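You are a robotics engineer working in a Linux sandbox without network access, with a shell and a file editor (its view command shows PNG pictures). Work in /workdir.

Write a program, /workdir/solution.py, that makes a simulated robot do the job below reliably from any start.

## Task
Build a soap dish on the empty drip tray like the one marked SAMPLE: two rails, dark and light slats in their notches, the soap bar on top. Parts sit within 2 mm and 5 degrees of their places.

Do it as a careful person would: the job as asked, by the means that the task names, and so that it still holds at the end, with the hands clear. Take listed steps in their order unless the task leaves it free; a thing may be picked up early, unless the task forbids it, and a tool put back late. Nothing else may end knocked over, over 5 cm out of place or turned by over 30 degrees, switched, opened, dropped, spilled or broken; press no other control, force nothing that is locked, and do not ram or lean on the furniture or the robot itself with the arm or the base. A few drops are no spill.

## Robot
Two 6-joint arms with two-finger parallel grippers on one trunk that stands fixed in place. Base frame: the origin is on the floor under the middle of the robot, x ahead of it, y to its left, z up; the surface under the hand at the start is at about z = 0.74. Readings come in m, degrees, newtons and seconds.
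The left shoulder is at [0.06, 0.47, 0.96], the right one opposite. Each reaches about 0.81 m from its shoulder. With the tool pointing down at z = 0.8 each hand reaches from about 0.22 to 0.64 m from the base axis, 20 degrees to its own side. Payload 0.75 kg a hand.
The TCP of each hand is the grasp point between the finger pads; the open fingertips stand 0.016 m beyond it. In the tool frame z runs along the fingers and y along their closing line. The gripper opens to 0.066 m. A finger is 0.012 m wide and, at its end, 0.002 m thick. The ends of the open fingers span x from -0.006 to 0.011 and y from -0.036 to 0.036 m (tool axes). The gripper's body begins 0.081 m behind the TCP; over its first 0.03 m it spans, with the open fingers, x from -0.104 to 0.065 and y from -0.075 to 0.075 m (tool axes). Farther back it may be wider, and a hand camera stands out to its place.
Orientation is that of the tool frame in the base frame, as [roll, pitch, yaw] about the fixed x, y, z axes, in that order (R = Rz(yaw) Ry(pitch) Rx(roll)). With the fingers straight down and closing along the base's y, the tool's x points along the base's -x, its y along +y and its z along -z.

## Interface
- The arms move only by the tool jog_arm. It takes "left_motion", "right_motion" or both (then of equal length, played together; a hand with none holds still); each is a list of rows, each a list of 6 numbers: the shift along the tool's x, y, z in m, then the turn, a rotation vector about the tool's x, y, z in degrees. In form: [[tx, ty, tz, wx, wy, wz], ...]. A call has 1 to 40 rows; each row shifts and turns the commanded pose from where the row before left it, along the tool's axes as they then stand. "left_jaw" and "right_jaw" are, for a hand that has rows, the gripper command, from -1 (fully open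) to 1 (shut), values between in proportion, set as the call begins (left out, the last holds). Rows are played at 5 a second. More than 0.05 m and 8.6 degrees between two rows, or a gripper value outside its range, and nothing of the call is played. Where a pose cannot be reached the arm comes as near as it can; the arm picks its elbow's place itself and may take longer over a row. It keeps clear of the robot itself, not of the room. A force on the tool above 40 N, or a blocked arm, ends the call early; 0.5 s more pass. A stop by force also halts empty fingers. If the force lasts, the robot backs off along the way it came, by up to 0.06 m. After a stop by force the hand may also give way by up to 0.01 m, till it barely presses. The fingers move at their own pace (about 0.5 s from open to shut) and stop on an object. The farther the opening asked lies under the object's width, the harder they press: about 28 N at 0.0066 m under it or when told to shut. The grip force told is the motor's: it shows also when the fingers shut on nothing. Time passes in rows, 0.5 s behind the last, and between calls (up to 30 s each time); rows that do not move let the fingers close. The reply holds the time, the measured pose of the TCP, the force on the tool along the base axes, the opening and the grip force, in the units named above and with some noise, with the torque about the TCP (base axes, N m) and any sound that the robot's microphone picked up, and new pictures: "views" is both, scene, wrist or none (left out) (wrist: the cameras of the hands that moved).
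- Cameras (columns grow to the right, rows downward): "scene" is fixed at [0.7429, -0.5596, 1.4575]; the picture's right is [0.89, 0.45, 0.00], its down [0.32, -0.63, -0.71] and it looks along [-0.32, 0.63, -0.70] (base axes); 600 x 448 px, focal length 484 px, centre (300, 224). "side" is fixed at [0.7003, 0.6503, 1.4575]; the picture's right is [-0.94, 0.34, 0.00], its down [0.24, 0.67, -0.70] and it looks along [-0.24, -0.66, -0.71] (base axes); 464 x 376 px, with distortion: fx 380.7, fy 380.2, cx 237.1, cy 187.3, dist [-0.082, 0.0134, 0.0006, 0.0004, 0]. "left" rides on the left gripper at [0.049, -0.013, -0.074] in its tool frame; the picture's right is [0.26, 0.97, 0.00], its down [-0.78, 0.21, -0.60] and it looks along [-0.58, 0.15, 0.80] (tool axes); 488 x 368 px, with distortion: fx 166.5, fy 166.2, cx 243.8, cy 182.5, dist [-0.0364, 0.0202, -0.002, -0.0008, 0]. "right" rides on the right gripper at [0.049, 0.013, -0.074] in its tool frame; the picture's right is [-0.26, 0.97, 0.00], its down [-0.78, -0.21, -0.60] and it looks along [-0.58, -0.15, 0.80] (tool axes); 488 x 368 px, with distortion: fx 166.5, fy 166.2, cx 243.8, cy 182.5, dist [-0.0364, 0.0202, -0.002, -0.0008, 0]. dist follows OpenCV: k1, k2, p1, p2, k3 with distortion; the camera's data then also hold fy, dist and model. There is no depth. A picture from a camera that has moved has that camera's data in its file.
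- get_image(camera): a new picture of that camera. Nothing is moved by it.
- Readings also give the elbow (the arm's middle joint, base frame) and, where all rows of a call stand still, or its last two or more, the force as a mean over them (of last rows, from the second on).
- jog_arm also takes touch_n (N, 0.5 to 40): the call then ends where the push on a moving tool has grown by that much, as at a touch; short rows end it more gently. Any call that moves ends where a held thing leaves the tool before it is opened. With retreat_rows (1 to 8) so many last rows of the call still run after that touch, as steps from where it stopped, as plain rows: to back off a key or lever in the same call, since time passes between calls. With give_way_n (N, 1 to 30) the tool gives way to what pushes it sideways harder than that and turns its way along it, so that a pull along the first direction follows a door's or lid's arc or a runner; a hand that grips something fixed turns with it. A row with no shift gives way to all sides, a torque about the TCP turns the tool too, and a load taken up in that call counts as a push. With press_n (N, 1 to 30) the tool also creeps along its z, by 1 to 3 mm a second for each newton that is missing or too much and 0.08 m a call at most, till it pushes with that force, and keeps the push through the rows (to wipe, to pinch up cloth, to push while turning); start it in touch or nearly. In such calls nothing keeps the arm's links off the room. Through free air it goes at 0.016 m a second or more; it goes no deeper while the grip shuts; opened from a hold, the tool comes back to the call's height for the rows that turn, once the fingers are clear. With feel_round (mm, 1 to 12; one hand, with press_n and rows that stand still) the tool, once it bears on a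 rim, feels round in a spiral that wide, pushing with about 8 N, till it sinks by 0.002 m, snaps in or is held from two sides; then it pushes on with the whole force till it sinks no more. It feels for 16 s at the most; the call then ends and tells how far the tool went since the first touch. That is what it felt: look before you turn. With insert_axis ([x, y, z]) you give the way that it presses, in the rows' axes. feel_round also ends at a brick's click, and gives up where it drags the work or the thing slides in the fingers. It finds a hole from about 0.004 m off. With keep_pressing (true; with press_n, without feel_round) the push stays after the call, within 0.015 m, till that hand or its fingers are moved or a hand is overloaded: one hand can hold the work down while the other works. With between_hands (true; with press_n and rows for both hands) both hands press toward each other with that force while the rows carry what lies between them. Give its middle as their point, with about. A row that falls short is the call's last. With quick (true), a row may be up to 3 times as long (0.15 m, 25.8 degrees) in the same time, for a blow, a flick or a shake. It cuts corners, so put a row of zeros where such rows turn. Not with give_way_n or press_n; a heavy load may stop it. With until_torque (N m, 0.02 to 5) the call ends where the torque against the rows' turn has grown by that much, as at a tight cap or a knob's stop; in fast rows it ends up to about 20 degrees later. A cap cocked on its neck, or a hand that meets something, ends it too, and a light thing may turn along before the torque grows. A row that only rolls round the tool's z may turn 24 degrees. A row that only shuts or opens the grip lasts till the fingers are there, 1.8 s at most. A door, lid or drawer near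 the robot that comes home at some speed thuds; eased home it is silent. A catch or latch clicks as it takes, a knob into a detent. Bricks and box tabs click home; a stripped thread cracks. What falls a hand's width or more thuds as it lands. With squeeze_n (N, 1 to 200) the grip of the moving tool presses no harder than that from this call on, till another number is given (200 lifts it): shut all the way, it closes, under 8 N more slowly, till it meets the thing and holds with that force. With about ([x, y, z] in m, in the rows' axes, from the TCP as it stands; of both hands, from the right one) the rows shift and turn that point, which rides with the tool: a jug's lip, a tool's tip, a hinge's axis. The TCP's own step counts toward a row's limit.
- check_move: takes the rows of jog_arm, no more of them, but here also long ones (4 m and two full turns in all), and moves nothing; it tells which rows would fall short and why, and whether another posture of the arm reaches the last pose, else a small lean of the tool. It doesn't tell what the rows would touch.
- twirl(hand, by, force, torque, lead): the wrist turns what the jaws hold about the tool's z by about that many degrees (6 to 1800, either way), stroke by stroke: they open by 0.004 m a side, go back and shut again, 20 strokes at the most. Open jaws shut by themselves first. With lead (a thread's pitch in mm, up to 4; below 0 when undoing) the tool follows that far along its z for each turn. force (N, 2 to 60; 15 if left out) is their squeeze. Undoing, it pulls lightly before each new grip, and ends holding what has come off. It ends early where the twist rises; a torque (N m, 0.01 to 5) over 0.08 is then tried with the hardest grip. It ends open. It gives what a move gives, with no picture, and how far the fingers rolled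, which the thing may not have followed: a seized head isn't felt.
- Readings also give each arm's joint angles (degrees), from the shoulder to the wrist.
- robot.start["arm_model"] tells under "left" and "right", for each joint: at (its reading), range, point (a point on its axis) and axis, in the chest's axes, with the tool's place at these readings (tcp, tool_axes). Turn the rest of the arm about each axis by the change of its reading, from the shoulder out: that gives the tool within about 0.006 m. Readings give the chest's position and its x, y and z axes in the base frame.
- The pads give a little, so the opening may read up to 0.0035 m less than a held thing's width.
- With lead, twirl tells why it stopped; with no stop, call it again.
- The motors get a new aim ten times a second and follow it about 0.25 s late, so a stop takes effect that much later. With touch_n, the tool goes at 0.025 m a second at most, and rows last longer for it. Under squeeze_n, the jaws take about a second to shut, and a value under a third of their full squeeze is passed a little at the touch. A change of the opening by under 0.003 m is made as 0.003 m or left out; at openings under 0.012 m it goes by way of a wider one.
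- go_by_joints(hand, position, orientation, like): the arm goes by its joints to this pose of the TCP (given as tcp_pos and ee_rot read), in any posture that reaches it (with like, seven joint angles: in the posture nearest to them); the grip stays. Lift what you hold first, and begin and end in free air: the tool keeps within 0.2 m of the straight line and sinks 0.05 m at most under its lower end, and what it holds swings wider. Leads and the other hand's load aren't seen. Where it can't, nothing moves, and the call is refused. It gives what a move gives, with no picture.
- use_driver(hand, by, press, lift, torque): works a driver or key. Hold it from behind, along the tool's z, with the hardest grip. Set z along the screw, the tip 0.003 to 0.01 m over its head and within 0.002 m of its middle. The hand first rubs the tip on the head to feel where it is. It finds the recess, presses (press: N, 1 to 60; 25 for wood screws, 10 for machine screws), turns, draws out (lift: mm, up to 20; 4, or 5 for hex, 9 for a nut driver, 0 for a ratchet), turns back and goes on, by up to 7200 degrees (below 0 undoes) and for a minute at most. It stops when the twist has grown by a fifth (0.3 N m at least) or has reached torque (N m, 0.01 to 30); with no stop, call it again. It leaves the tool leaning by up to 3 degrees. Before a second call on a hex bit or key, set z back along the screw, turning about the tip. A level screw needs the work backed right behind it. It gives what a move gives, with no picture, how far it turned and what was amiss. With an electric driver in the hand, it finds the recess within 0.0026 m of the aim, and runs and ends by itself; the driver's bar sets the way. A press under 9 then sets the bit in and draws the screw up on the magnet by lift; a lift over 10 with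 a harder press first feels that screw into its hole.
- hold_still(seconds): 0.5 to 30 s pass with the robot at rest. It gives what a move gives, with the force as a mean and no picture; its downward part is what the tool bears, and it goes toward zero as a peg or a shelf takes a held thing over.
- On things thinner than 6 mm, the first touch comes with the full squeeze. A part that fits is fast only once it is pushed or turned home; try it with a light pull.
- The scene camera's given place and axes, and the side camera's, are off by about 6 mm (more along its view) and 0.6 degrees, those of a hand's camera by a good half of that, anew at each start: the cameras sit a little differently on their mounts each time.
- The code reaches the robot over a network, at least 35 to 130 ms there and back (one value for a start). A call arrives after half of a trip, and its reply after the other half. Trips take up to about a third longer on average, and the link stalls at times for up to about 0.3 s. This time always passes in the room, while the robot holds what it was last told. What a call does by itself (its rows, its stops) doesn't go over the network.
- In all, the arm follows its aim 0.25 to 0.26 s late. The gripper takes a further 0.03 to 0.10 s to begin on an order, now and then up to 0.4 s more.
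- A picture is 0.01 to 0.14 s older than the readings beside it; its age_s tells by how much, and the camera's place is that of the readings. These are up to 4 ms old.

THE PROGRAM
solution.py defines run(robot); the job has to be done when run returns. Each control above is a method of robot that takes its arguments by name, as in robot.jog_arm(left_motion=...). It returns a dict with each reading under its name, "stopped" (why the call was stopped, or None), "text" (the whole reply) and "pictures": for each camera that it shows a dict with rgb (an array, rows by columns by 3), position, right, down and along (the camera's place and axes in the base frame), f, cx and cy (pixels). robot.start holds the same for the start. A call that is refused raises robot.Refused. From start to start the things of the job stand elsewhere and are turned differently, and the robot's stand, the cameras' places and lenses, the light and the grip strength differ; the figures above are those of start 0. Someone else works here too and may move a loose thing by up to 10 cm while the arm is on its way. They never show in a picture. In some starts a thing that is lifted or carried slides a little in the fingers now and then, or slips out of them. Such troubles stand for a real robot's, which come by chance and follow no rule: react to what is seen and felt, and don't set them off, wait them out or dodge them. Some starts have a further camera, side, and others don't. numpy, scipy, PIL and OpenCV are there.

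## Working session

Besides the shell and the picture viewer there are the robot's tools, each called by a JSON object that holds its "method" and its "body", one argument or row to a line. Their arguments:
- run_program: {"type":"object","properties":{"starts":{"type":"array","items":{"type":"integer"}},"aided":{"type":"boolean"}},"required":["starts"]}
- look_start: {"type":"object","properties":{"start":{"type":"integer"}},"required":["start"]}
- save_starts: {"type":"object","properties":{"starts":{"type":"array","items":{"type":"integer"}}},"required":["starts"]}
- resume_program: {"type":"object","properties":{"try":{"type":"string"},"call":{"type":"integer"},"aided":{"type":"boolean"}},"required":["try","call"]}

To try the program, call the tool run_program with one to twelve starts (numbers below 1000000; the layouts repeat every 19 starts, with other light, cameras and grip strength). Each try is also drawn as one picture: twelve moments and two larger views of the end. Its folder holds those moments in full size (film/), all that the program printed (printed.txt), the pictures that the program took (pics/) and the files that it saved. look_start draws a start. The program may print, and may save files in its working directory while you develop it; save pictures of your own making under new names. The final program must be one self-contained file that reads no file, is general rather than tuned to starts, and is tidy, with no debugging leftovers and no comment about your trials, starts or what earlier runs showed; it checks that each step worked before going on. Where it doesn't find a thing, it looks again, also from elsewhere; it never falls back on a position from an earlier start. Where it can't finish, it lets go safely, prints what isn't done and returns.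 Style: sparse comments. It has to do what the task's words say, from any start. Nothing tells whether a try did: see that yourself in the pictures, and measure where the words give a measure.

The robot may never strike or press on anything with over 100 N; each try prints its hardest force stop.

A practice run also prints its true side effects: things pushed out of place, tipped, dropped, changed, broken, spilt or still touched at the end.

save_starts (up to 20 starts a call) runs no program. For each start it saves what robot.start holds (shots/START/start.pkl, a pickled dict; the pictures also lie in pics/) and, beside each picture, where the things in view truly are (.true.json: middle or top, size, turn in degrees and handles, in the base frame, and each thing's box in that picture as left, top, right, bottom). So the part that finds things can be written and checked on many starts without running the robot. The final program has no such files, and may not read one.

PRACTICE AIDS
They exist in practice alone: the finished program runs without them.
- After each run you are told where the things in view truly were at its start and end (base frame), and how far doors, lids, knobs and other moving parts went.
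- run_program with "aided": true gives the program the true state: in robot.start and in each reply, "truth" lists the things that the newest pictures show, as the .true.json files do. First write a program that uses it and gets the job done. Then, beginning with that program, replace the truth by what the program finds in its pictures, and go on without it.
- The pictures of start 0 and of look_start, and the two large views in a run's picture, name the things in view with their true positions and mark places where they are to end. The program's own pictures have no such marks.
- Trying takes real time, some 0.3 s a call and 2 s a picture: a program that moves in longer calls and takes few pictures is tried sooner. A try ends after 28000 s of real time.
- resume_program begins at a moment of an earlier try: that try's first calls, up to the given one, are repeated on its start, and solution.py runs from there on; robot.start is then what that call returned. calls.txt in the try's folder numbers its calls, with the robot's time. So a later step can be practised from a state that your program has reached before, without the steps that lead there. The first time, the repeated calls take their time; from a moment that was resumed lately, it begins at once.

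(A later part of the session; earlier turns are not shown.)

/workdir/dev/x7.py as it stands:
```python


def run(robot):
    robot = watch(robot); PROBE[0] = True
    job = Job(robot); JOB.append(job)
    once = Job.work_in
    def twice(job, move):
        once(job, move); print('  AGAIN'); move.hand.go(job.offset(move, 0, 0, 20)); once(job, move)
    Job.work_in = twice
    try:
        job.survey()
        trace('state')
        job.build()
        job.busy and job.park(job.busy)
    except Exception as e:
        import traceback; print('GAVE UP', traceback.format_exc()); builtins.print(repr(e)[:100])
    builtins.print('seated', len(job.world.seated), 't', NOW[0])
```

```bash
cd /workdir; for s in 1 3 4; do echo "== $s"; sed -n '/^MOVE/,$p' runs/021_start$s/log.txt | grep -v "^  tray\|^  part\|^  down\|^WORLD\|^    \|^  File" | sed 's/change .*tip/tip/; s/  */ /g' | cut -c1-150; done
```

```text
== 1
MOVE call 30 t 105 rail [ 10.2 -159.8] right cost 0.0 along -11 lean 38 pickroll 0 SEAT [-27. -0.2] yaw 90 roll -10.0
 shut miss [-0.4 -0.1 0.2] F [-7.5 -6. 4.4] gap 9.1
 held rail agree 0.76 tip [-11.4 0.3 4.3] lean 37.1 v017 TRUE [ 6. -159. 34.] -172.0 tilt 1 d [-0. 0.1 -0.7] 0.2
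 held rail agree 0.84 tip [-11.4 0. 4.4] lean 37.0 v019 TRUE [-22. -3. 40.] -91.0 tilt 10 d [-0.6 -0.3 0.1] 0.2
 held rail agree 0.81 tip [-11.4 0. 4.1] lean 37.3 v021 TRUE [-26. 1. 25.] -91.0 tilt 9 d [ 0.4 -1. 0.1] 0.4
 step [0.5 3.9 7.5] F [-13.4 -9. 5.8] v022 TRUE [1. 3. 8.] yaw 0 tilt 10
 step [-1.7 -0.7 1.8] F [-16.8 -7.8 3.4] v023 TRUE [ 0. -1. 2.] yaw 0 tilt 10
 step [-1.1 0.4 -0.2] F [-16.8 -12.2 6.6] v024 TRUE [ 0. -1. 1.] yaw 0 tilt 9
 step [-0.4 0.1 -0.4] F [-15.3 -9.7 7.7] v025 TRUE [ 0. -1. 1.] yaw 0 tilt 10
 step [0.2 1.2 0.1] F [14.6 7.2 -5. ] v026 TRUE [ 1. -1. 1.] yaw 0 tilt 9
 step [1. 1.5 0.3] F [14.9 11.2 -5.6] v027 TRUE [ 0. -1. 1.] yaw 0 tilt 9
 AGAIN
 held rail agree 0.78 tip [-11.3 0.1 4. ] lean 37.0 v029 TRUE [-24. -2. 41.] -90.0 tilt 9 d [ 0.1 -0.6 -0.3] 0.2
 held rail agree 0.80 tip [-11.3 0.2 3.8] lean 37.1 v031 TRUE [-27. -1. 25.] -90.0 tilt 9 d [ 0.6 -0.6 -0. ] -0.1
 step [-1. 4.7 7.3] F [-7.2 -4.4 3.9] v032 TRUE [0. 3. 8.] yaw 0 tilt 9
 step [-2. -0.9 2.1] F [-14.4 -8.8 4.8] v033 TRUE [ 0. -1. 2.] yaw 0 tilt 9
 step [-1.2 0.4 0.1] F [-14.9 -9.7 6.2] v034 TRUE [ 0. -1. 1.] yaw 0 tilt 10
 step [-0.7 0.6 0.1] F [-14.4 -8.9 6.3] v035 TRUE [ 0. -1. 1.] yaw 0 tilt 9
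 step [0.5 0.5 0.5] F [16.3 8.5 -4.6] v036 TRUE [ 0. -1. 1.] yaw 0 tilt 9
 step [0.5 1.5 0.4] F [14.9 10.4 -4.7] v037 TRUE [ 0. -1. 1.] yaw 0 tilt 9
 probe opened [-26. 28.6 26.1] F [14.1 9.2 -4.9] v038 TRUE [-27. 0. 10.] -90.0 tilt 0 d [ 1.2 -1. 2.4] -0.3
 held rail agree 0.96 tip [-49.3 -7.6 40.5] lean 29.2 v040 TRUE [-27. 0. 10.] -90.0 tilt 0 d [ 0.2 -0.1 0.1] -0.1
MOVE call 81 t 198 rail [-268.9 69.1] right cost 4.8 along -10 lean 33 pickroll 0 SEAT [27. 0.2] yaw 90 roll -19.0
 shut miss [ 0.2 -0.5 -1. ] F [-2.5 -3.6 3. ] gap 9.1
 held rail agree 0.76 tip [-11.5 0.3 2.5] lean 32.4 v043 TRUE [-267. 67. 33.] 111.0 tilt 0 d [ 0. -0.1 -0.1] 0.3
 held rail agree 0.78 tip [-11.5 -0.1 2.6] lean 32.2 v045 TRUE [25. -2. 36.] 89.0 tilt 18 d [-0.3 -0. 0.4] 0.1
 held rail agree 0.84 tip [-11.4 0. 2.6] lean 32.2 v047 TRUE [26. 0. 26.] 90.0 tilt 19 d [ 0.7 -0.6 0.3] -0.1
 step [2.8 2.8 7.8] F [-8.3 -5.9 5. ] v048 TRUE [3. 0. 9.] yaw 0 tilt 19
 step [-0.3 1.5 4.2] F [-20.9 -12.9 5.6] v049 TRUE [ 0. -2. 5.] yaw 0 tilt 19
 step [-1.1 1.1 1.6] F [-20.3 -15.2 6.9] v050 TRUE [-1. -2. 3.] yaw 0 tilt 19
 step [0.2 1.4 1.5] F [-23. -14.4 9.4] v051 TRUE [ 1. -2. 3.] yaw 0 tilt 18
 step [0.3 1.6 1.5] F [16.5 7.6 -1.5] v052 TRUE [ 1. -2. 3.] yaw 0 tilt 18
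 STOP 109 stopped in row 18 (right hand): the force on the tool passed its limit at 40 N (the readings are from after the stop); the commanded pose is
the right arm was stopped: stopped in row 18 (right hand): the force on the tool passed its limit at 40 N (the readings are from after the stop); the 
GAVE UP Traceback (most recent call last):
<run_path>.Trouble: no rail part is in sight

== 3
MOVE call 30 t 102 rail [-129.8 -160.5] right cost 0.2 along -10 lean 42 pickroll 0 SEAT [-27. 0.] yaw 90 roll -10.0
 shut miss [0.1 0.8 0.8] F [1.2 2.5 3. ] gap 9.1
 held rail agree 0.92 tip [-11.1 0. 4.2] lean 42.0 v017 TRUE [-131. -164. 31.] -57.0 tilt 1 d [-2.7 -0.3 0. ] 0.3
 held rail agree 0.82 tip [-11.1 -0.1 4.2] lean 42.1 v019 TRUE [-22. -4. 38.] 89.0 tilt 10 d [-0. -0.7 -0.3] 0.5
 held rail agree 0.89 tip [-11. -0. 4.2] lean 42.1 v021 TRUE [-26. 0. 25.] 90.0 tilt 10 d [-0.2 -0.6 -0.1] -0.1
 step [0.9 3.8 9.1] F [3.9 2.5 2. ] v022 TRUE [ 1. 3. 10.] yaw 0 tilt 10
 step [-0.3 -0.3 4.4] F [-18.1 -12. 3.9] v023 TRUE [0. 0. 5.] yaw 0 tilt 10
 step [-0.8 -1.1 0.4] F [-15.3 -12.3 4.4] v024 TRUE [ 0. -1. 1.] yaw 0 tilt 10
 step [0.6 0.4 0.4] F [-18.8 -13.4 8. ] v025 TRUE [ 1. -1. 1.] yaw 0 tilt 9
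 step [0.5 0.8 0.5] F [17.5 9.5 -5.2] v026 TRUE [ 1. -1. 1.] yaw 0 tilt 9
 step [0.8 1.2 0.3] F [18.2 13.4 -5.9] v027 TRUE [ 0. -1. 1.] yaw 0 tilt 9
 AGAIN
 held rail agree 0.83 tip [-11.1 0. 4.1] lean 42.1 v029 TRUE [-26. -2. 40.] 90.0 tilt 9 d [0.2 0.1 0.4] 0.1
 held rail agree 0.89 tip [-11.2 -0.1 4.4] lean 41.9 v031 TRUE [-26. 0. 27.] 90.0 tilt 9 d [-0.4 -0.2 0. ] -0.2
 step [1.1 3.8 7.1] F [-8.2 -5.7 4.2] v032 TRUE [1. 2. 8.] yaw 0 tilt 9
 step [0.9 0.5 5. ] F [-20.3 -12.9 6.9] v033 TRUE [ 1. -1. 5.] yaw 0 tilt 9
 STOP 75 stopped in row 7 (right hand): the force on the tool passed its limit at 40 N (the readings are from after the stop); the commanded pose is n
the right arm was stopped: stopped in row 7 (right hand): the force on the tool passed its limit at 40 N (the readings are from after the stop); the c
MOVE call 99 t 264 rail [-217.4 -128.9] left cost 0.0 along -11 lean 38 pickroll 0 SEAT [-27. 0.] yaw -90 roll 10.0
 shut miss [1. 0.7 0.4] F [-7.7 9.2 3.8] gap 9.1
 held rail agree 0.88 tip [-11.7 0.2 4.2] lean 37.3 v045 TRUE [-217. -129. 34.] -96.0 tilt 0 d [-1.5 0.6 -0.4] -1.0
 held rail agree 0.70 tip [-11.6 0.3 3.9] lean 37.5 v047 TRUE [-24. -4. 44.] -89.0 tilt 9 d [0.1 0.4 0.5] -0.2
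 held rail agree 0.68 tip [-11.6 0.3 3.9] lean 37.8 v049 TRUE [-27. -2. 28.] -89.0 tilt 9 d [-0.2 0.2 0.4] -0.5
 step [ 1.8 6.8 12.5] F [-1.4 2.5 7.1] v050 TRUE [ 0. -4. 2.] yaw 0 tilt 45
 step [-0.5 4.7 13. ] F [-11.5 8. 6.4] v051 TRUE [ 0. -4. 2.] yaw 0 tilt 43
 step [-2.4 4.2 13.2] F [-11.8 9.7 6.1] v052 TRUE [ 0. -3. 2.] yaw 0 tilt 47
 step [-2.3 4.1 12.6] F [-11.4 7.5 5.9] v053 TRUE [ 0. -4. 3.] yaw 0 tilt 37
 step [-1.8 3.6 13.8] F [12.7 -6.4 -4.3] v054 TRUE [ 0. -4. 2.] yaw 0 tilt 48
 step [-2.5 3.5 13.6] F [ 16.6 -10. -5.9] v055 TRUE [ 0. -4. 2.] yaw 0 tilt 48
 AGAIN
 held rail agree 0.63 tip [-11.7 -0.1 3.7] lean 38.6 v057 TRUE [-24. 1. 37.] -90.0 tilt 11 d [-0.3 0.6 0.3] 0.5
 held rail agree 0.67 tip [-11.6 -0.1 3.3] lean 38.6 v059 TRUE [-24. 2. 25.] -90.0 tilt 10 d [0.3 0.2 0.6] 0.0
 step [-0.6 6.9 12.3] F [-5.6 5.9 9.1] v060 TRUE [ 0. -4. 2.] yaw 0 tilt 45
 step [-1.6 4.9 13.8] F [-10. 8.6 6.5] v061 TRUE [ 0. -4. 3.] yaw 0 tilt 43
 step [-2.5 4.2 14.3] F [-6.7 7.1 7.1] v062 TRUE [ 0. -5. 3.] yaw -1 tilt 44
 step [-1.9 4.9 13. ] F [-11. 6.7 6.6] v063 TRUE [ 0. -7. 4.] yaw -3 tilt 50
 step [ 0.6 2.1 14.9] F [16.4 -8.4 -2.3] v064 TRUE [ 0. -7. 3.] yaw -3 tilt 70
 step [ 0.9 1.9 15. ] F [14.7 -8.6 -3.7] v065 TRUE [ 0. -7. 3.] yaw -2 tilt 65
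 probe opened [25.8 32.2 34.6] F [14.1 -8.7 -5. ] v066 TRUE [-30. 0. 12.] 90.0 tilt 51 d [0.2 0.4 9.6] 0.0
 held rail agree 0.20 tip [-48. 1.2 37.3] lean 29.1 v068 TRUE [-30. 0. 12.] 90.0 tilt 51 d [ 4.2 -0.8 -2.3] 0.3
not seated
GAVE UP Traceback (most recent call last):
<run_path>.Trouble: no rail part is in sight

== 4
MOVE call 30 t 101 rail [-97.3 20. ] right cost 0.0 along -11 lean 38 pickroll 0 SEAT [-27. -0.] yaw 90 roll -10.0
 shut miss [0.7 0.5 0.3] F [-6.6 -5.7 4. ] gap 9.0
 held rail agree 0.71 tip [-10.4 0. 3.7] lean 37.7 v017 TRUE [-97. 18. 31.] 92.0 tilt 1 d [-1. 0.8 0.4] 0.5
 held rail agree 0.79 tip [-10.3 -0. 3.7] lean 37.5 v019 TRUE [-25. -1. 40.] 90.0 tilt 10 d [-0.4 -0.6 0.7] 0.1
 held rail agree 0.74 tip [-10.2 -0.1 3.6] lean 37.4 v021 TRUE [-26. 1. 26.] 90.0 tilt 10 d [ 0.3 -1.3 0.4] -0.2
 step [0.4 2.8 7.4] F [ 1.4 -0.9 4.8] v022 TRUE [1. 1. 7.] yaw 0 tilt 10
 step [-0.3 0.1 2.1] F [-16.8 -10.2 3.8] v023 TRUE [ 1. -1. 2.] yaw 0 tilt 10
 step [-0.1 0.9 0.4] F [-17.1 -11.5 6.6] v024 TRUE [ 1. -1. 1.] yaw 0 tilt 9
 step [0.2 0.9 0.4] F [-15.5 -10.3 5.4] v025 TRUE [ 0. -1. 1.] yaw 0 tilt 9
 step [1.1 1.5 0.1] F [16.2 9.1 -4.4] v026 TRUE [ 1. -1. 1.] yaw 0 tilt 9
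 step [ 1.3 1.7 -0.2] F [15.6 10.5 -4.5] v027 TRUE [ 1. -1. 1.] yaw 0 tilt 9
 AGAIN
 held rail agree 0.82 tip [-9.9 0. 3.1] lean 37.2 v029 TRUE [-26. -2. 38.] 90.0 tilt 8 d [0.1 0.2 0. ] -0.3
 held rail agree 0.80 tip [-9.9 -0.1 3.1] lean 37.3 v031 TRUE [-25. 0. 26.] 90.0 tilt 8 d [-0.1 -0.3 0.3] 0.1
 step [0.1 1.8 6.2] F [-5.1 -3.9 7.7] v032 TRUE [1. 0. 7.] yaw 0 tilt 9
 step [-0.9 -0.3 1.2] F [-15.8 -10. 3.2] v033 TRUE [ 0. -1. 2.] yaw 0 tilt 9
 step [-0.5 0.8 -0.1] F [-17.4 -12.3 7.5] v034 TRUE [ 0. -1. 1.] yaw 0 tilt 9
 step [0.4 1. 0.1] F [-17.6 -12.8 8.3] v035 TRUE [ 1. -1. 1.] yaw 0 tilt 9
 step [ 0.4 1. -0. ] F [13.4 6.8 -1.2] v036 TRUE [ 1. -1. 1.] yaw 0 tilt 9
 STOP 78 stopped in row 18 (right hand): the force on the tool passed its limit at 40 N (the readings are from after the stop); the commanded pose is 
the right arm was stopped: stopped in row 18 (right hand): the force on the tool passed its limit at 40 N (the readings are from after the stop); the 
MOVE call 102 t 270 rail [ -53.8 -160.5] right cost 0.0 along -11 lean 38 pickroll 0 SEAT [-27. -0.] yaw 90 roll -10.0
 shut miss [-0.4 -0.1 1.2] F [-4.6 -3.6 5.2] gap 9.0
 held rail agree 0.78 tip [-10.9 -0. 5. ] lean 37.6 v048 TRUE [ -58. -161. 36.] 17.0 tilt 1 d [ 0.5 -1.7 -0.7] -0.7
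 held rail agree 0.77 tip [-10.9 0. 4.9] lean 37.8 v050 TRUE [-27. 0. 39.] 90.0 tilt 11 d [ 0.2 -0.7 -0. ] 0.3
 held rail agree 0.75 tip [-10.9 -0. 4.8] lean 38.6 v052 TRUE [-26. 3. 31.] 90.0 tilt 10 d [ 0.9 -0.7 0. ] 0.2
 step [ 3.2 5.1 19.5] F [-6.3 -4.1 20.1] v053 TRUE [0. 0. 0.] yaw 0 tilt 0
 step [ 0.1 -0.9 19. ] F [-17.7 -11.7 15.8] v054 TRUE [-1. 0. 0.] yaw 0 tilt 0
 step [-1.2 0.2 18.8] F [-17.1 -13. 14.6] v055 TRUE [0. 0. 0.] yaw 0 tilt 0
 step [-0.2 0.7 18.5] F [-18.4 -11.7 15.5] v056 TRUE [0. 0. 0.] yaw 0 tilt 0
 step [ 0.2 -1.5 18.5] F [12.2 8. -4.1] v057 TRUE [0. 0. 0.] yaw 0 tilt 3
 step [ 1.5 -1.1 17.7] F [15.7 10.8 -4. ] v058 TRUE [-1. -1. 0.] yaw 0 tilt 7
 AGAIN
 held rail agree 0.87 tip [-10.1 -0. 2.3] lean 37.3 v060 TRUE [-30. -3. 30.] 90.0 tilt 8 d [ 0.8 -0.9 0.6] 0.4
 held rail agree 0.63 tip [-10. 0. 1.5] lean 37.2 v062 TRUE [-24. 1. 31.] 90.0 tilt 10 d [ 0.7 -0.7 -0.1] 0.1
 step [ 1.8 5.8 16.3] F [-16.9 -14.5 24.6] v063 TRUE [1. 0. 0.] yaw 0 tilt 0
 step [ 0.1 -0.7 15.7] F [-19.5 -13.4 22.4] v064 TRUE [1. 0. 0.] yaw 0 tilt 0
 step [-1.8 -1.1 11.9] F [-18.8 -16.8 20.7] v065 TRUE [0. 0. 0.] yaw 0 tilt 0
 step [-0. -1.7 10.9] F [-19.6 -13.6 21.9] v066 TRUE [0. 0. 0.] yaw 0 tilt 0
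 step [ 1. -3. 11.6] F [13.9 9.1 -1.7] v067 TRUE [0. 0. 0.] yaw 0 tilt 4
 STOP 162 stopped in row 18 (right hand): the force on the tool passed its limit at 40 N (the readings are from after the stop); the commanded pose is
the right arm was stopped: stopped in row 18 (right hand): the force on the tool passed its limit at 40 N (the readings are from after the stop); the 
GAVE UP Traceback (most recent call last):
<run_path>.Trouble: no rail part is in sight
```

```bash
cd /workdir; wc -l src/*.py dev/tr.py dev/x7.py; cat src/h_job.py
```

```text
  185 src/a_geom.py
  297 src/b_vis.py
  148 src/c_arm.py
  109 src/d_plan.py
  147 src/e_find.py
   98 src/f_world.py
  124 src/g_plan.py
  239 src/h_job.py
  102 dev/tr.py
   17 dev/x7.py
 1466 total


# ---------------------------------------------------------------- the job

LOOSE = spread(5, 5, 5, 4, 4, 4)
ON_TABLE = spread(1e3, 1e3, 0.5, 0.5, 0.3, 1e3)
IN_FINGERS = spread(2.5, 0.5, 2, 0.7, 4, 0.7)
# Spots to look at, from the tray: ahead, toward the hand's side, and the bearing to look from.
MIDWAY = {RAIL: 0.5, SLAT: 1.2, SOAP: 0.0}
STROKES = [[(0, -4, 0), (0, 0, 0)], [(4.5, 0, 0), (-4.5, 0, 0), (0, 0, 0)], [(0, 3, 0), (0, -4, 0), (0, 0, 0)],
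           [(0, 0, 2), (0, 0, -2), (0, 0, 0)], [(-6, 0, 0), (6, 0, 0), (0, 0, 0)]]
SWEEP = [(0.09, 0.16, 15), (-0.02, 0.16, 20), (-0.13, 0.16, 20), (-0.24, 0.14, 25)]


class Job:
    def __init__(self, robot):
        self.robot = robot
        self.hands = [Hand(robot, name) for name in SIDE]
        self.world = World(self.hands)
        self.busy = None

    # ------------------------------------------------------------ moving

    def travel(self, hand, goal, opening=None, load=None):
        if self.busy not in (None, hand):
            self.park(self.busy)
        self.busy = hand
        points = hand_points(max(hand.gap, opening or 0))
        if load:
            points = np.concatenate([points, apply(inv(hand.hold), cloud(load.shape.corners / MM, 12))])
        hand.follow(route(hand, goal, points, [TABLE_TOP, *self.world.boxes(load)]), opening, rest=2)

    def park(self, hand):
        self.travel(hand, shift(0.29, 0.4 * hand.side, 0.98) @ facing(np.pi, 0))
        self.busy = None

    def look_at(self, hand, target, *how):
        self.travel(hand, viewpoint(self.world, hand, target, *how), OPEN)
        return hand.look()

    # ------------------------------------------------------------ looking

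    def survey(self):
        world = self.world
        views = [View(picture) for name, picture in self.robot.start["pictures"].items() if name not in SIDE]
        fits = [find_tray(view) for view in views]
        found = [(fit.pose, view) for fit, view in zip(fits, views) if fit and fit.agree > 0.6]
        if not found:
            raise Trouble("the empty tray is not in sight")
        world.tray = found[0][0]
        for pose, view in found:
            view.pose = world.tray @ inv(min(ends(pose), key=lambda end: abs(wrap(heading(end) - heading(world.tray))))) @ view.pose
            world.note_surroundings(view)
        trace("world")
        self.park(self.hands[1])
        for hand in self.hands:
            self.calibrate(hand)
            self.sweep(hand)

    def sweep(self, hand):
        for ahead, aside, bearing in SWEEP:
            spot = np.r_[self.world.tray[:2, 3] + [ahead, aside * hand.side], TABLE]
            view = self.look_at(hand, spot, bearing * DEG, 0, 0.19, 44 * DEG)
            trace("sweep", hand, view)
            self.world.note_surroundings(view)
            self.world.note_parts(view)
        trace("world")

    def see_tray(self, hand, view, rough=None):
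        """Corrects the arm's readings by the tray and what sits on it."""
        world = self.world
        others = [Body(part.kind, part.pose) for part in world.loose]
        if rough is None:
            fit = align(view, EMPTY_TRAY + world.seated, world.tray, spread(2, 2, 2, 0.7, 0.7, 0.7), others)
        else:
            fit = fit_tray(view, world.tray, rough, world.seated, others, inv(world.tray) @ view.pose)
        trace("see", hand, view)
        if fit.agree > 0.65:
            hand.learn(view, fit, world.tray, spread(0.2, 0.2, 0.2, 0.12, 0.12, 0.12))
        trace("tray", hand, view, fit)
        return fit.agree > 0.65

    def calibrate(self, hand):
        good = 0
        for bearing, spin in ((-15, 0), (-45, 35), (40, -15), (-25, 30), (20, 20), (0, -20)):
            try:
                view = self.look_at(hand, self.world.tray[:3, 3], bearing * DEG, spin * DEG, 0.13)
            except Trouble:
                continue
            if not good:
                view.blocked[:] = 0
                hand.mount, agree = find_mount(view, hand.mount, hand.gap)
                trace("mount", hand, agree, hand.gap, hand.mount[:3, 3] / MM)
                hand.place(view)
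            good += self.see_tray(hand, view, spread(6, 6, 4, 2, 2, 2) if good else spread(12, 12, 6, 3.5, 3.5, 3.5))
            if good == 3:
                break

    def see_part(self, hand, part, sigma):
        view, others = hand.look(), self.world.around(part)
        seen = sight(view, KINDS[part.shape], part.pose, sigma, others, spread(2, 1.5, 1.5, 0.7, 0.7, 1.5), 1000)
        trace("part", hand, view, seen, part)
        if seen.merit < 0.7 or seen.kind != part.kind:
            raise Trouble(f"the {part.kind} part is not where it was seen")
        fit = align(view, alone(part.kind), seen.pose, LOOSE, others, reach=2)
        pose = hand.learn(view, fit, on_table(*fit.pose[:2, 3], heading(fit.pose), part.shape.half[2]), ON_TABLE)
        part.pose = on_table(*pose[:2, 3], heading(pose), part.shape.half[2])

    def see_held(self, hand, part, tray=False):
        """Measures how the part sits in the fingers; they fix all but its slide and its pitch."""
        view = hand.look()
        part.pose = hand.pose @ inv(hand.hold)
        if tray:
            self.see_tray(hand, view)
        tip = apply(hand.hold, TIP)
        guess = hand.pose @ inv(grasp(part.shape, tip[0], part.shape.half[2] - tip[2], np.arctan2(hand.hold[0, 2], -hand.hold[2, 2])))
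        fit = align(view, alone(part.kind), guess, IN_FINGERS, self.world.around(part), shift(*tip), reach=8)
        trace("held", hand, view, fit, part)
        if fit.agree < 0.45:
            raise Trouble(f"the {part.kind} part is not seen in the fingers")
        part.pose, hand.hold = fit.pose, inv(fit.pose) @ hand.pose

    # ------------------------------------------------------------ handling

    def pick(self, move):
        hand, part, hold = move.hand, move.part, move.hold
        part.pose = move.start
        part.moves += 1
        self.travel(hand, raised(part.pose @ hold, 40 * MM), opening_for(part.shape, 16 * MM))
        self.see_part(hand, part, spread(8, 5, 2, 0.7, 0.7, 4))
        hand.settle(raised(part.pose @ hold, 15 * MM), (3, 2, 3), step=8 * MM)
        self.see_part(hand, part, spread(2, 2, 1.5, 0.5, 0.5, 1))
        hand.settle(part.pose @ hold, (1.8, 1.8, 1.2))
        trace("down", hand, part.pose @ hold)
        hand.grip(0)
        trace("shut", hand, part.pose @ hold)
        hand.hold = inv(part.pose) @ hand.pose
        if abs(hand.gap + 1 * MM - 2 * part.shape.half[1]) > 3 * MM:
            raise Trouble(f"the fingers missed the {part.kind} part")
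        hand.go(raised(hand.pose, 30 * MM), step=10 * MM)
        self.see_held(hand, part)

    def release(self, hand, part):
        hand.grip(opening_for(part.shape, 12 * MM))
        trace("probe", hand, "opened", part)
        hand.hold = None
        hand.go(raised(hand.pose, 12 * MM), raised(hand.pose, 35 * MM), step=8 * MM)

    def put_down(self, move):
        hand, part = move.hand, move.part
        self.travel(hand, raised(move.goal, 25 * MM) @ hand.hold, load=part)
        self.see_held(hand, part)
        hand.settle(raised(move.goal, 6 * MM) @ hand.hold, (4, 4, 2), step=8 * MM)
        hand.go(raised(move.goal, -2.5 * MM) @ hand.hold)
        part.pose = on_table(*(hand.pose @ inv(hand.hold))[:2, 3], heading(move.goal), part.shape.half[2])
        self.release(hand, part)

    def offset(self, move, x, y, z, yaw=0.0):
        """The tool's pose with the part that far (mm, degrees) from its place; y leads away from the lower edge."""
        sign = np.sign(move.roll)
        return (move.goal @ shift(x * MM, (y + MIDWAY[move.part.shape]) * MM * sign, z * MM) @ turn("z", yaw * DEG * sign)
                @ tipped(move.part.shape, move.roll) @ move.hand.hold)

    def offset_now(self, move):
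        tip = [apply(inv(move.goal) @ tool, TIP) for tool in (move.hand.pose, self.offset(move, 0, 0, 0))]
        return (tip[0] - tip[1]) / MM * [1, np.sign(move.roll), 1]

    def hover(self, move, x, y, z):
        hand, part = move.hand, move.part
        self.travel(hand, self.offset(move, x, y, z + 18), load=part)
        self.see_held(hand, part, tray=True)
        hand.settle(self.offset(move, x, y, z + 3), (2.5, 2.5, 2.5), step=6 * MM)
        self.see_held(hand, part, tray=True)
        hand.settle(self.offset(move, x, y, z), (2, 1.5, 2))

    def work_in(self, move):
        """The part's lower edge is set down in the gap; pressed lightly, it slides to and fro till it drops home."""
        hand = move.hand
        self.hover(move, 0, 3, 13)
        hand.go(self.offset(move, 0, 3, 5), step=2 * MM)
        trace("step", hand, self, move)
        for stroke in STROKES:
            x, y, z = self.offset_now(move)
            hand.go(*(self.offset(move, x, y, z - 4, yaw) for x, y, yaw in [(x, y, 0), *stroke]), step=1.5 * MM)
            trace("step", hand, self, move)

    def set_soap(self, move):
        hand = move.hand
        self.hover(move, 0, 0, 5)
        hand.settle(self.offset(move, 0, 0, 1.5), (0.7, 0.7, 1.5), tries=12)
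        trace("step", hand, self, move)

    def see_seated(self, hand, part, pose):
        part.pose = pose
        view = self.look_at(hand, (pose[:3, 3] + self.world.tray[:3, 3]) / 2, -40 * DEG, 0, 0.08)
        self.see_tray(hand, view)
        fit = align(view, alone(part.kind), pose, spread(2, 1.5, 3, 2, 3, 2), self.world.around(part), reach=7)
        trace("held", hand, view, fit, part)
        part.pose = fit.pose
        tips = part.shape.half * [[1, 0, 1], [-1, 0, 1]]
        return fit.agree > 0.6 and abs(apply(inv(pose) @ fit.pose, tips) - tips).max() < 2.5 * MM

    def carry_out(self, move):
        trace("move", move.hand, move)
        self.pick(move)
        if not move.seat:
            return self.put_down(move)
        (self.set_soap if move.part.shape is SOAP else self.work_in)(move)
        self.release(move.hand, move.part)
        if self.see_seated(move.hand, move.part, move.goal):
            move.part.seat = move.seat
        else:
            raise Trouble("not seated")

    def recover(self, move):
        hand, part = move.hand, move.part
        hand.relax()
        hand.grip(opening_for(part.shape, 16 * MM))
        hand.hold = None
        hand.go(raised(hand.pose, 30 * MM), step=10 * MM)
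        self.world.forget(part)
        view = self.look_at(hand, np.r_[part.pose[:2, 3], TABLE], 0, 0, 0.17, 40 * DEG)
        trace("sweep", hand, view)
        self.world.note_parts(view)

    def build(self):
        troubles = 0
        while self.world.open_seats() and troubles < 4:
            for hand in self.hands:
                if self.world.missing():
                    self.sweep(hand)
            move = choose(self.world, self.world.open_seats(), self.busy)
            try:
                self.carry_out(move)
            except Trouble as trouble:
                print(trouble)
                troubles += 1
                self.recover(move)
            trace("state")
```

```bash
cd /workdir; cat src/f_world.py src/g_plan.py
```

```text
# ---------------------------------------------------------------- what is known of the table

TABLE_TOP = Box(np.array([1.0, 1.0, 0.1]), shift(z=TABLE - 0.1))
SAMPLE_BOXES = [Box(np.array([85, 60, 38]) * MM, shift(z=-2 * MM)), Box(SOAP.half, stages([])[2][0].pose)]
BOTTLE = np.array([25, 25, 50]) * MM
BELIEVED = 0.9


class Part:
    def __init__(self, merit, kind, pose):
        self.merit, self.kind, self.shape, self.pose = merit, kind, SHAPES[kind], pose
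        self.seat, self.moves = None, 0

    @property
    def box(self):
        return Box(self.shape.half, self.pose)


def apart(a, b):
    return np.linalg.norm(a[:2, 3] - b[:2, 3])


def overlap(a, b):
    return clearance(lattice(a.shape.half * (0.7, 0.5, 0.5), (20, 3, 2)), [a.pose], [b.box]) < 8 * MM


class World:
    def __init__(self, hands):
        self.hands = hands
        self.tray = self.sample = None
        self.parts, self.bottles = [], []
        self.tones = [[] for _ in range(5)]

    @property
    def seated(self):
        return [part.seat for part in self.parts if part.seat]

    @property
    def loose(self):
        return [part for part in self.parts if not part.seat]

    @property
    def pattern(self):
        tones = [np.median(values) for values in self.tones]
        return ["dark" if tone < (min(tones) + max(tones)) / 2 else "light" for tone in tones]

    def open_seats(self):
        """The empty places of the first stage that has any."""
        for seats in stages(self.pattern):
            empty = [seat for seat in seats if not any(np.allclose(seat.pose, other.pose) for other in self.seated)]
            if empty:
                return empty
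        return []

    def missing(self):
        return Counter(seat.kind for seats in stages(self.pattern) for seat in seats) - Counter(p.kind for p in self.parts)

    def forget(self, part):
        self.parts = [other for other in self.parts if other is not part]

    def fixtures(self):
        boxes = [Box(SHAPES[kind].half, pose) for kind, pose in placed(EMPTY_TRAY, self.tray)]
        boxes += [Box(half, self.sample.pose @ at) for half, at in SAMPLE_BOXES] if self.sample else []
        return boxes + [Box(BOTTLE, bottle.pose) for bottle in self.bottles]

    def boxes(self, without=None):
        """All that the hands keep clear of; the table beyond the bottles counts as taken."""
        drift = shift(*np.mean([hand.error[6:9] for hand in self.hands], axis=0))
        beyond = [Box(np.array([0.05, 0.1, 0.05]), shift(y=0.11 * np.sign(b.pose[1, 3])) @ b.pose) for b in self.bottles]
        return [*(Box(half, drift @ pose) for half, pose in STAND), *self.fixtures(), *beyond,
                *(part.box for part in self.parts if part is not without)]

    def around(self, part):
        """The bodies that may hide the part or lie behind it."""
        bodies = placed(EMPTY_TRAY, self.tray) + [Body(p.kind, p.pose) for p in self.parts if p is not part]
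        return [body for body in bodies if apart(body.pose, part.pose) < 0.16]

    def note_surroundings(self, view):
        sample = find_sample(view)
        if sample and sample.merit > 1.6 and apart(sample.pose, self.tray) > 0.1:
            pose = min(ends(sample.pose), key=lambda pose: abs(wrap(heading(pose) - heading(self.tray))))
            self.tones = [old + new for old, new in zip(self.tones, slat_tones(view, pose))]
            self.sample = self.sample or sample._replace(pose=pose)
        for bottle in find_bottles(view):
            if all(apart(bottle.pose, other.pose) > 0.04 for other in self.bottles):
                self.bottles.append(bottle)

    def note_parts(self, view, postures=(0,)):
        """Adds what the view shows on the table; of two sightings at one spot the clearer one stays."""
        for half, pose in self.fixtures():
            view.block(apply(inv(view.pose) @ pose, lattice(half, (2, 2, 2))), 1)
        region = (np.linalg.norm(GRID - view.pose[:2, 3], axis=2) < 0.33) & (GRID[..., 0] > 0.22)
        for part in (Part(*sighting) for sighting in find_parts(view, region, postures)):
            rivals = [other for other in self.loose if overlap(part, other)]
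            if part.merit > max([BELIEVED, *(other.merit for other in rivals)]):
                self.parts = [other for other in self.parts if other not in rivals] + [part]


# ---------------------------------------------------------------- choosing the next move

DEPTH = {RAIL: 6.5 * MM, SLAT: 7 * MM, SOAP: 11 * MM}
# Where along a part the fingers may hold it to set it in, with what each place costs.
HOLDS = {RAIL: {-10.5 * MM: 0, -36.5 * MM: 2.5}, SLAT: {2 * MM: 0, -5 * MM: 0.8, -12 * MM: 2.5}, SOAP: {0 * MM: 0, -12 * MM: 1}}
LEANS = np.array([42, 38, 33, 27]) * DEG
PICK_ROLLS = np.array([0, 5, -5, 10, -10, 15, 20, 24, 28, 32, 36]) * DEG

Setting = namedtuple("Setting", "cost hand along lean goal roll seat")
Move = namedtuple("Move", "cost hand part start hold goal roll seat")


def opening_for(shape, spare):
    return min(2 * shape.half[1] + spare, OPEN)


def inward(hand, pose):
    """The sign of the roll that tips a part's top toward the hand's shoulder."""
    return -np.sign(apply(inv(pose), shoulder(hand.side))[1])


def within_reach(hand, pose):
    away = (pose[:3, 3] - shoulder(hand.side)) * [1, 1, 0]
    return all(reachable(hand.joints(shift(*step) @ pose)) for step in (unit(away) * 4 * MM, (0, 0, 0.04)))


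def room(world, tool, part):
    """What is left between the opened hand and everything but the part, on its way down to this pose."""
    poses, boxes = (tool, raised(tool, 12 * MM), raised(tool, 30 * MM)), world.boxes(part)
    return min(clearance(both_fingers(FINGER, opening_for(part.shape, 16 * MM)), poses, boxes),
               clearance(PALM, poses, [TABLE_TOP, *boxes]) - 6 * MM)


def best_pick(world, hand, part, pose, along, lean):
    """The cost, the part's pose seen from the better end, and the grasp; None if there is none."""
    found = []
    for start in ends(pose):
        for roll in PICK_ROLLS * inward(hand, start):
            hold = grasp(part.shape, along, DEPTH[part.shape], lean, roll)
            if within_reach(hand, start @ hold):
                left = room(world, start @ hold, part)
                if left > 3 * MM:
                    found.append(((roll / (11 * DEG)) ** 2 + max(8 - left / MM, 0) * 0.4, start, hold))
                    break
    return min(found, key=lambda f: f[0], default=None)


def all_settings(world, seats, shape):
    """All the ways to hold a part over these seats, each with the least roll that brings it within reach."""
    boxes = [box for box in world.boxes() if apart(box.pose, world.tray) > 0.07]
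    points = hand_points(opening_for(shape, 10 * MM))
    for hand, seat, (along, penalty), lean in product(world.hands, seats, HOLDS[shape].items(), LEANS):
        hold = grasp(shape, along, DEPTH[shape], lean)
        for roll, goal in product(np.arange(0.1 if shape is SOAP else 10, 24, 1.5) * DEG, ends(world.tray @ seat.pose)):
            tool = goal @ tipped(shape, roll * inward(hand, goal)) @ hold
            if within_reach(hand, tool) and clearance(points, [tool], boxes) > 4 * MM:
                cost = max(roll / DEG - 10, 0) * 0.5 + penalty + 3 * abs(lean - 38 * DEG)
                yield Setting(cost, hand, along, lean, goal, roll * inward(hand, goal), seat)
                break


def direct_moves(world, settings, part, pose):
    picks = {}
    for cost, hand, along, lean, goal, roll, seat in settings:
        if seat.kind == part.kind:
            if (hand, along, lean) not in picks:
                picks[hand, along, lean] = best_pick(world, hand, part, pose, along, lean)
            pick = picks[hand, along, lean]
            if pick:
                yield Move(cost + pick[0], hand, part, *pick[1:], goal, roll, seat)


def free_spots(world, part):
    spots = [on_table(x, y, yaw, part.shape.half[2]) for x in np.arange(0.3, 0.53, 0.032)
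             for y in np.arange(-0.256, 0.26, 0.032) for yaw in np.array([-60, -30, 0, 30, 60]) * DEG]
    spots.sort(key=lambda spot: apart(spot, part.pose))
    points, boxes = cloud(part.shape.corners / MM, 12), world.boxes(part)
    return [spot for spot in spots if clearance(points, [spot], boxes) > 25 * MM]


def staging_move(world, settings, part):
    """Takes a part to a spot on the table from where one of the best settings can take it on."""
    settings = sorted((s for s in settings if s.seat.kind == part.kind), key=lambda s: s.cost)[:4]
    picks, end = [], part.shape.half[0] - 12 * MM
    for hand, along, lean in product(world.hands, (0, -end / 2, -end), (15 * DEG, *LEANS)):
        pick = best_pick(world, hand, part, part.pose, along, lean)
        if pick:
            picks.append((pick[0] + 2 * abs(lean - 33 * DEG) - 10 * along, hand, *pick[1:], along, lean))
    spots = free_spots(world, part) if picks and settings else []
    for slack, (cost, hand, start, hold, along, lean) in product((1, 4), sorted(picks, key=lambda p: p[0])[:4]):
        level = grasp(part.shape, along, DEPTH[part.shape], lean)
        for goal in (goal for spot in spots for goal in ends(spot)):
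            if within_reach(hand, goal @ level) and room(world, goal @ level, part) > 8 * MM:
                for move in direct_moves(world, settings, part, goal):
                    if move.cost < settings[0].cost + slack:
                        return Move(cost + move.cost + 2.5 + 3 * part.moves, hand, part, start, hold, goal, 0.0, None)
    return None


def choose(world, seats, busy):
    parts = [part for part in world.loose if any(part.kind == seat.kind for seat in seats)]
    if not parts:
        raise Trouble(f"no {seats[0].kind} part is in sight")
    settings = list(all_settings(world, seats, parts[0].shape))
    moves = [move for part in parts for move in direct_moves(world, settings, part, part.pose)]
    if min((m.cost for m in moves), default=99) > min((s.cost for s in settings), default=0) + 2.5:
        moves += filter(None, (staging_move(world, settings, part) for part in parts))
    if not moves:
        raise Trouble(f"no {seats[0].kind} part can be reached")
    return min(moves, key=lambda move: move.cost + 0.3 * (move.hand is not busy))


def viewpoint(world, hand, target, bearing=0.0, spin=0.0, distance=0.115, lean=30 * DEG):
    """A pose from which the hand's camera has the target in the clear half of its picture."""
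    points, boxes = hand_points(OPEN), [TABLE_TOP, *world.boxes()]
    for aside, further, more in product(np.array([0, 20, -20]) * DEG, (0, 0.04, 0.09), np.array([0, 6, -6, 12, -15, 18, -25]) * DEG):
        way = np.arctan2(*(target - shoulder(hand.side))[1::-1]) + (bearing + aside) * hand.side
        pose = shift(*target) @ facing(way, lean + more) @ turn("z", spin * hand.side) @ shift(-0.022, 0, -distance - further)
        q = hand.joints(pose)
        if reachable(q) and q[1] < 62 * DEG and clearance(points, [pose], boxes) > 20 * MM:
            return pose
    raise Trouble(f"the {hand.name} hand has no place to look from")
```

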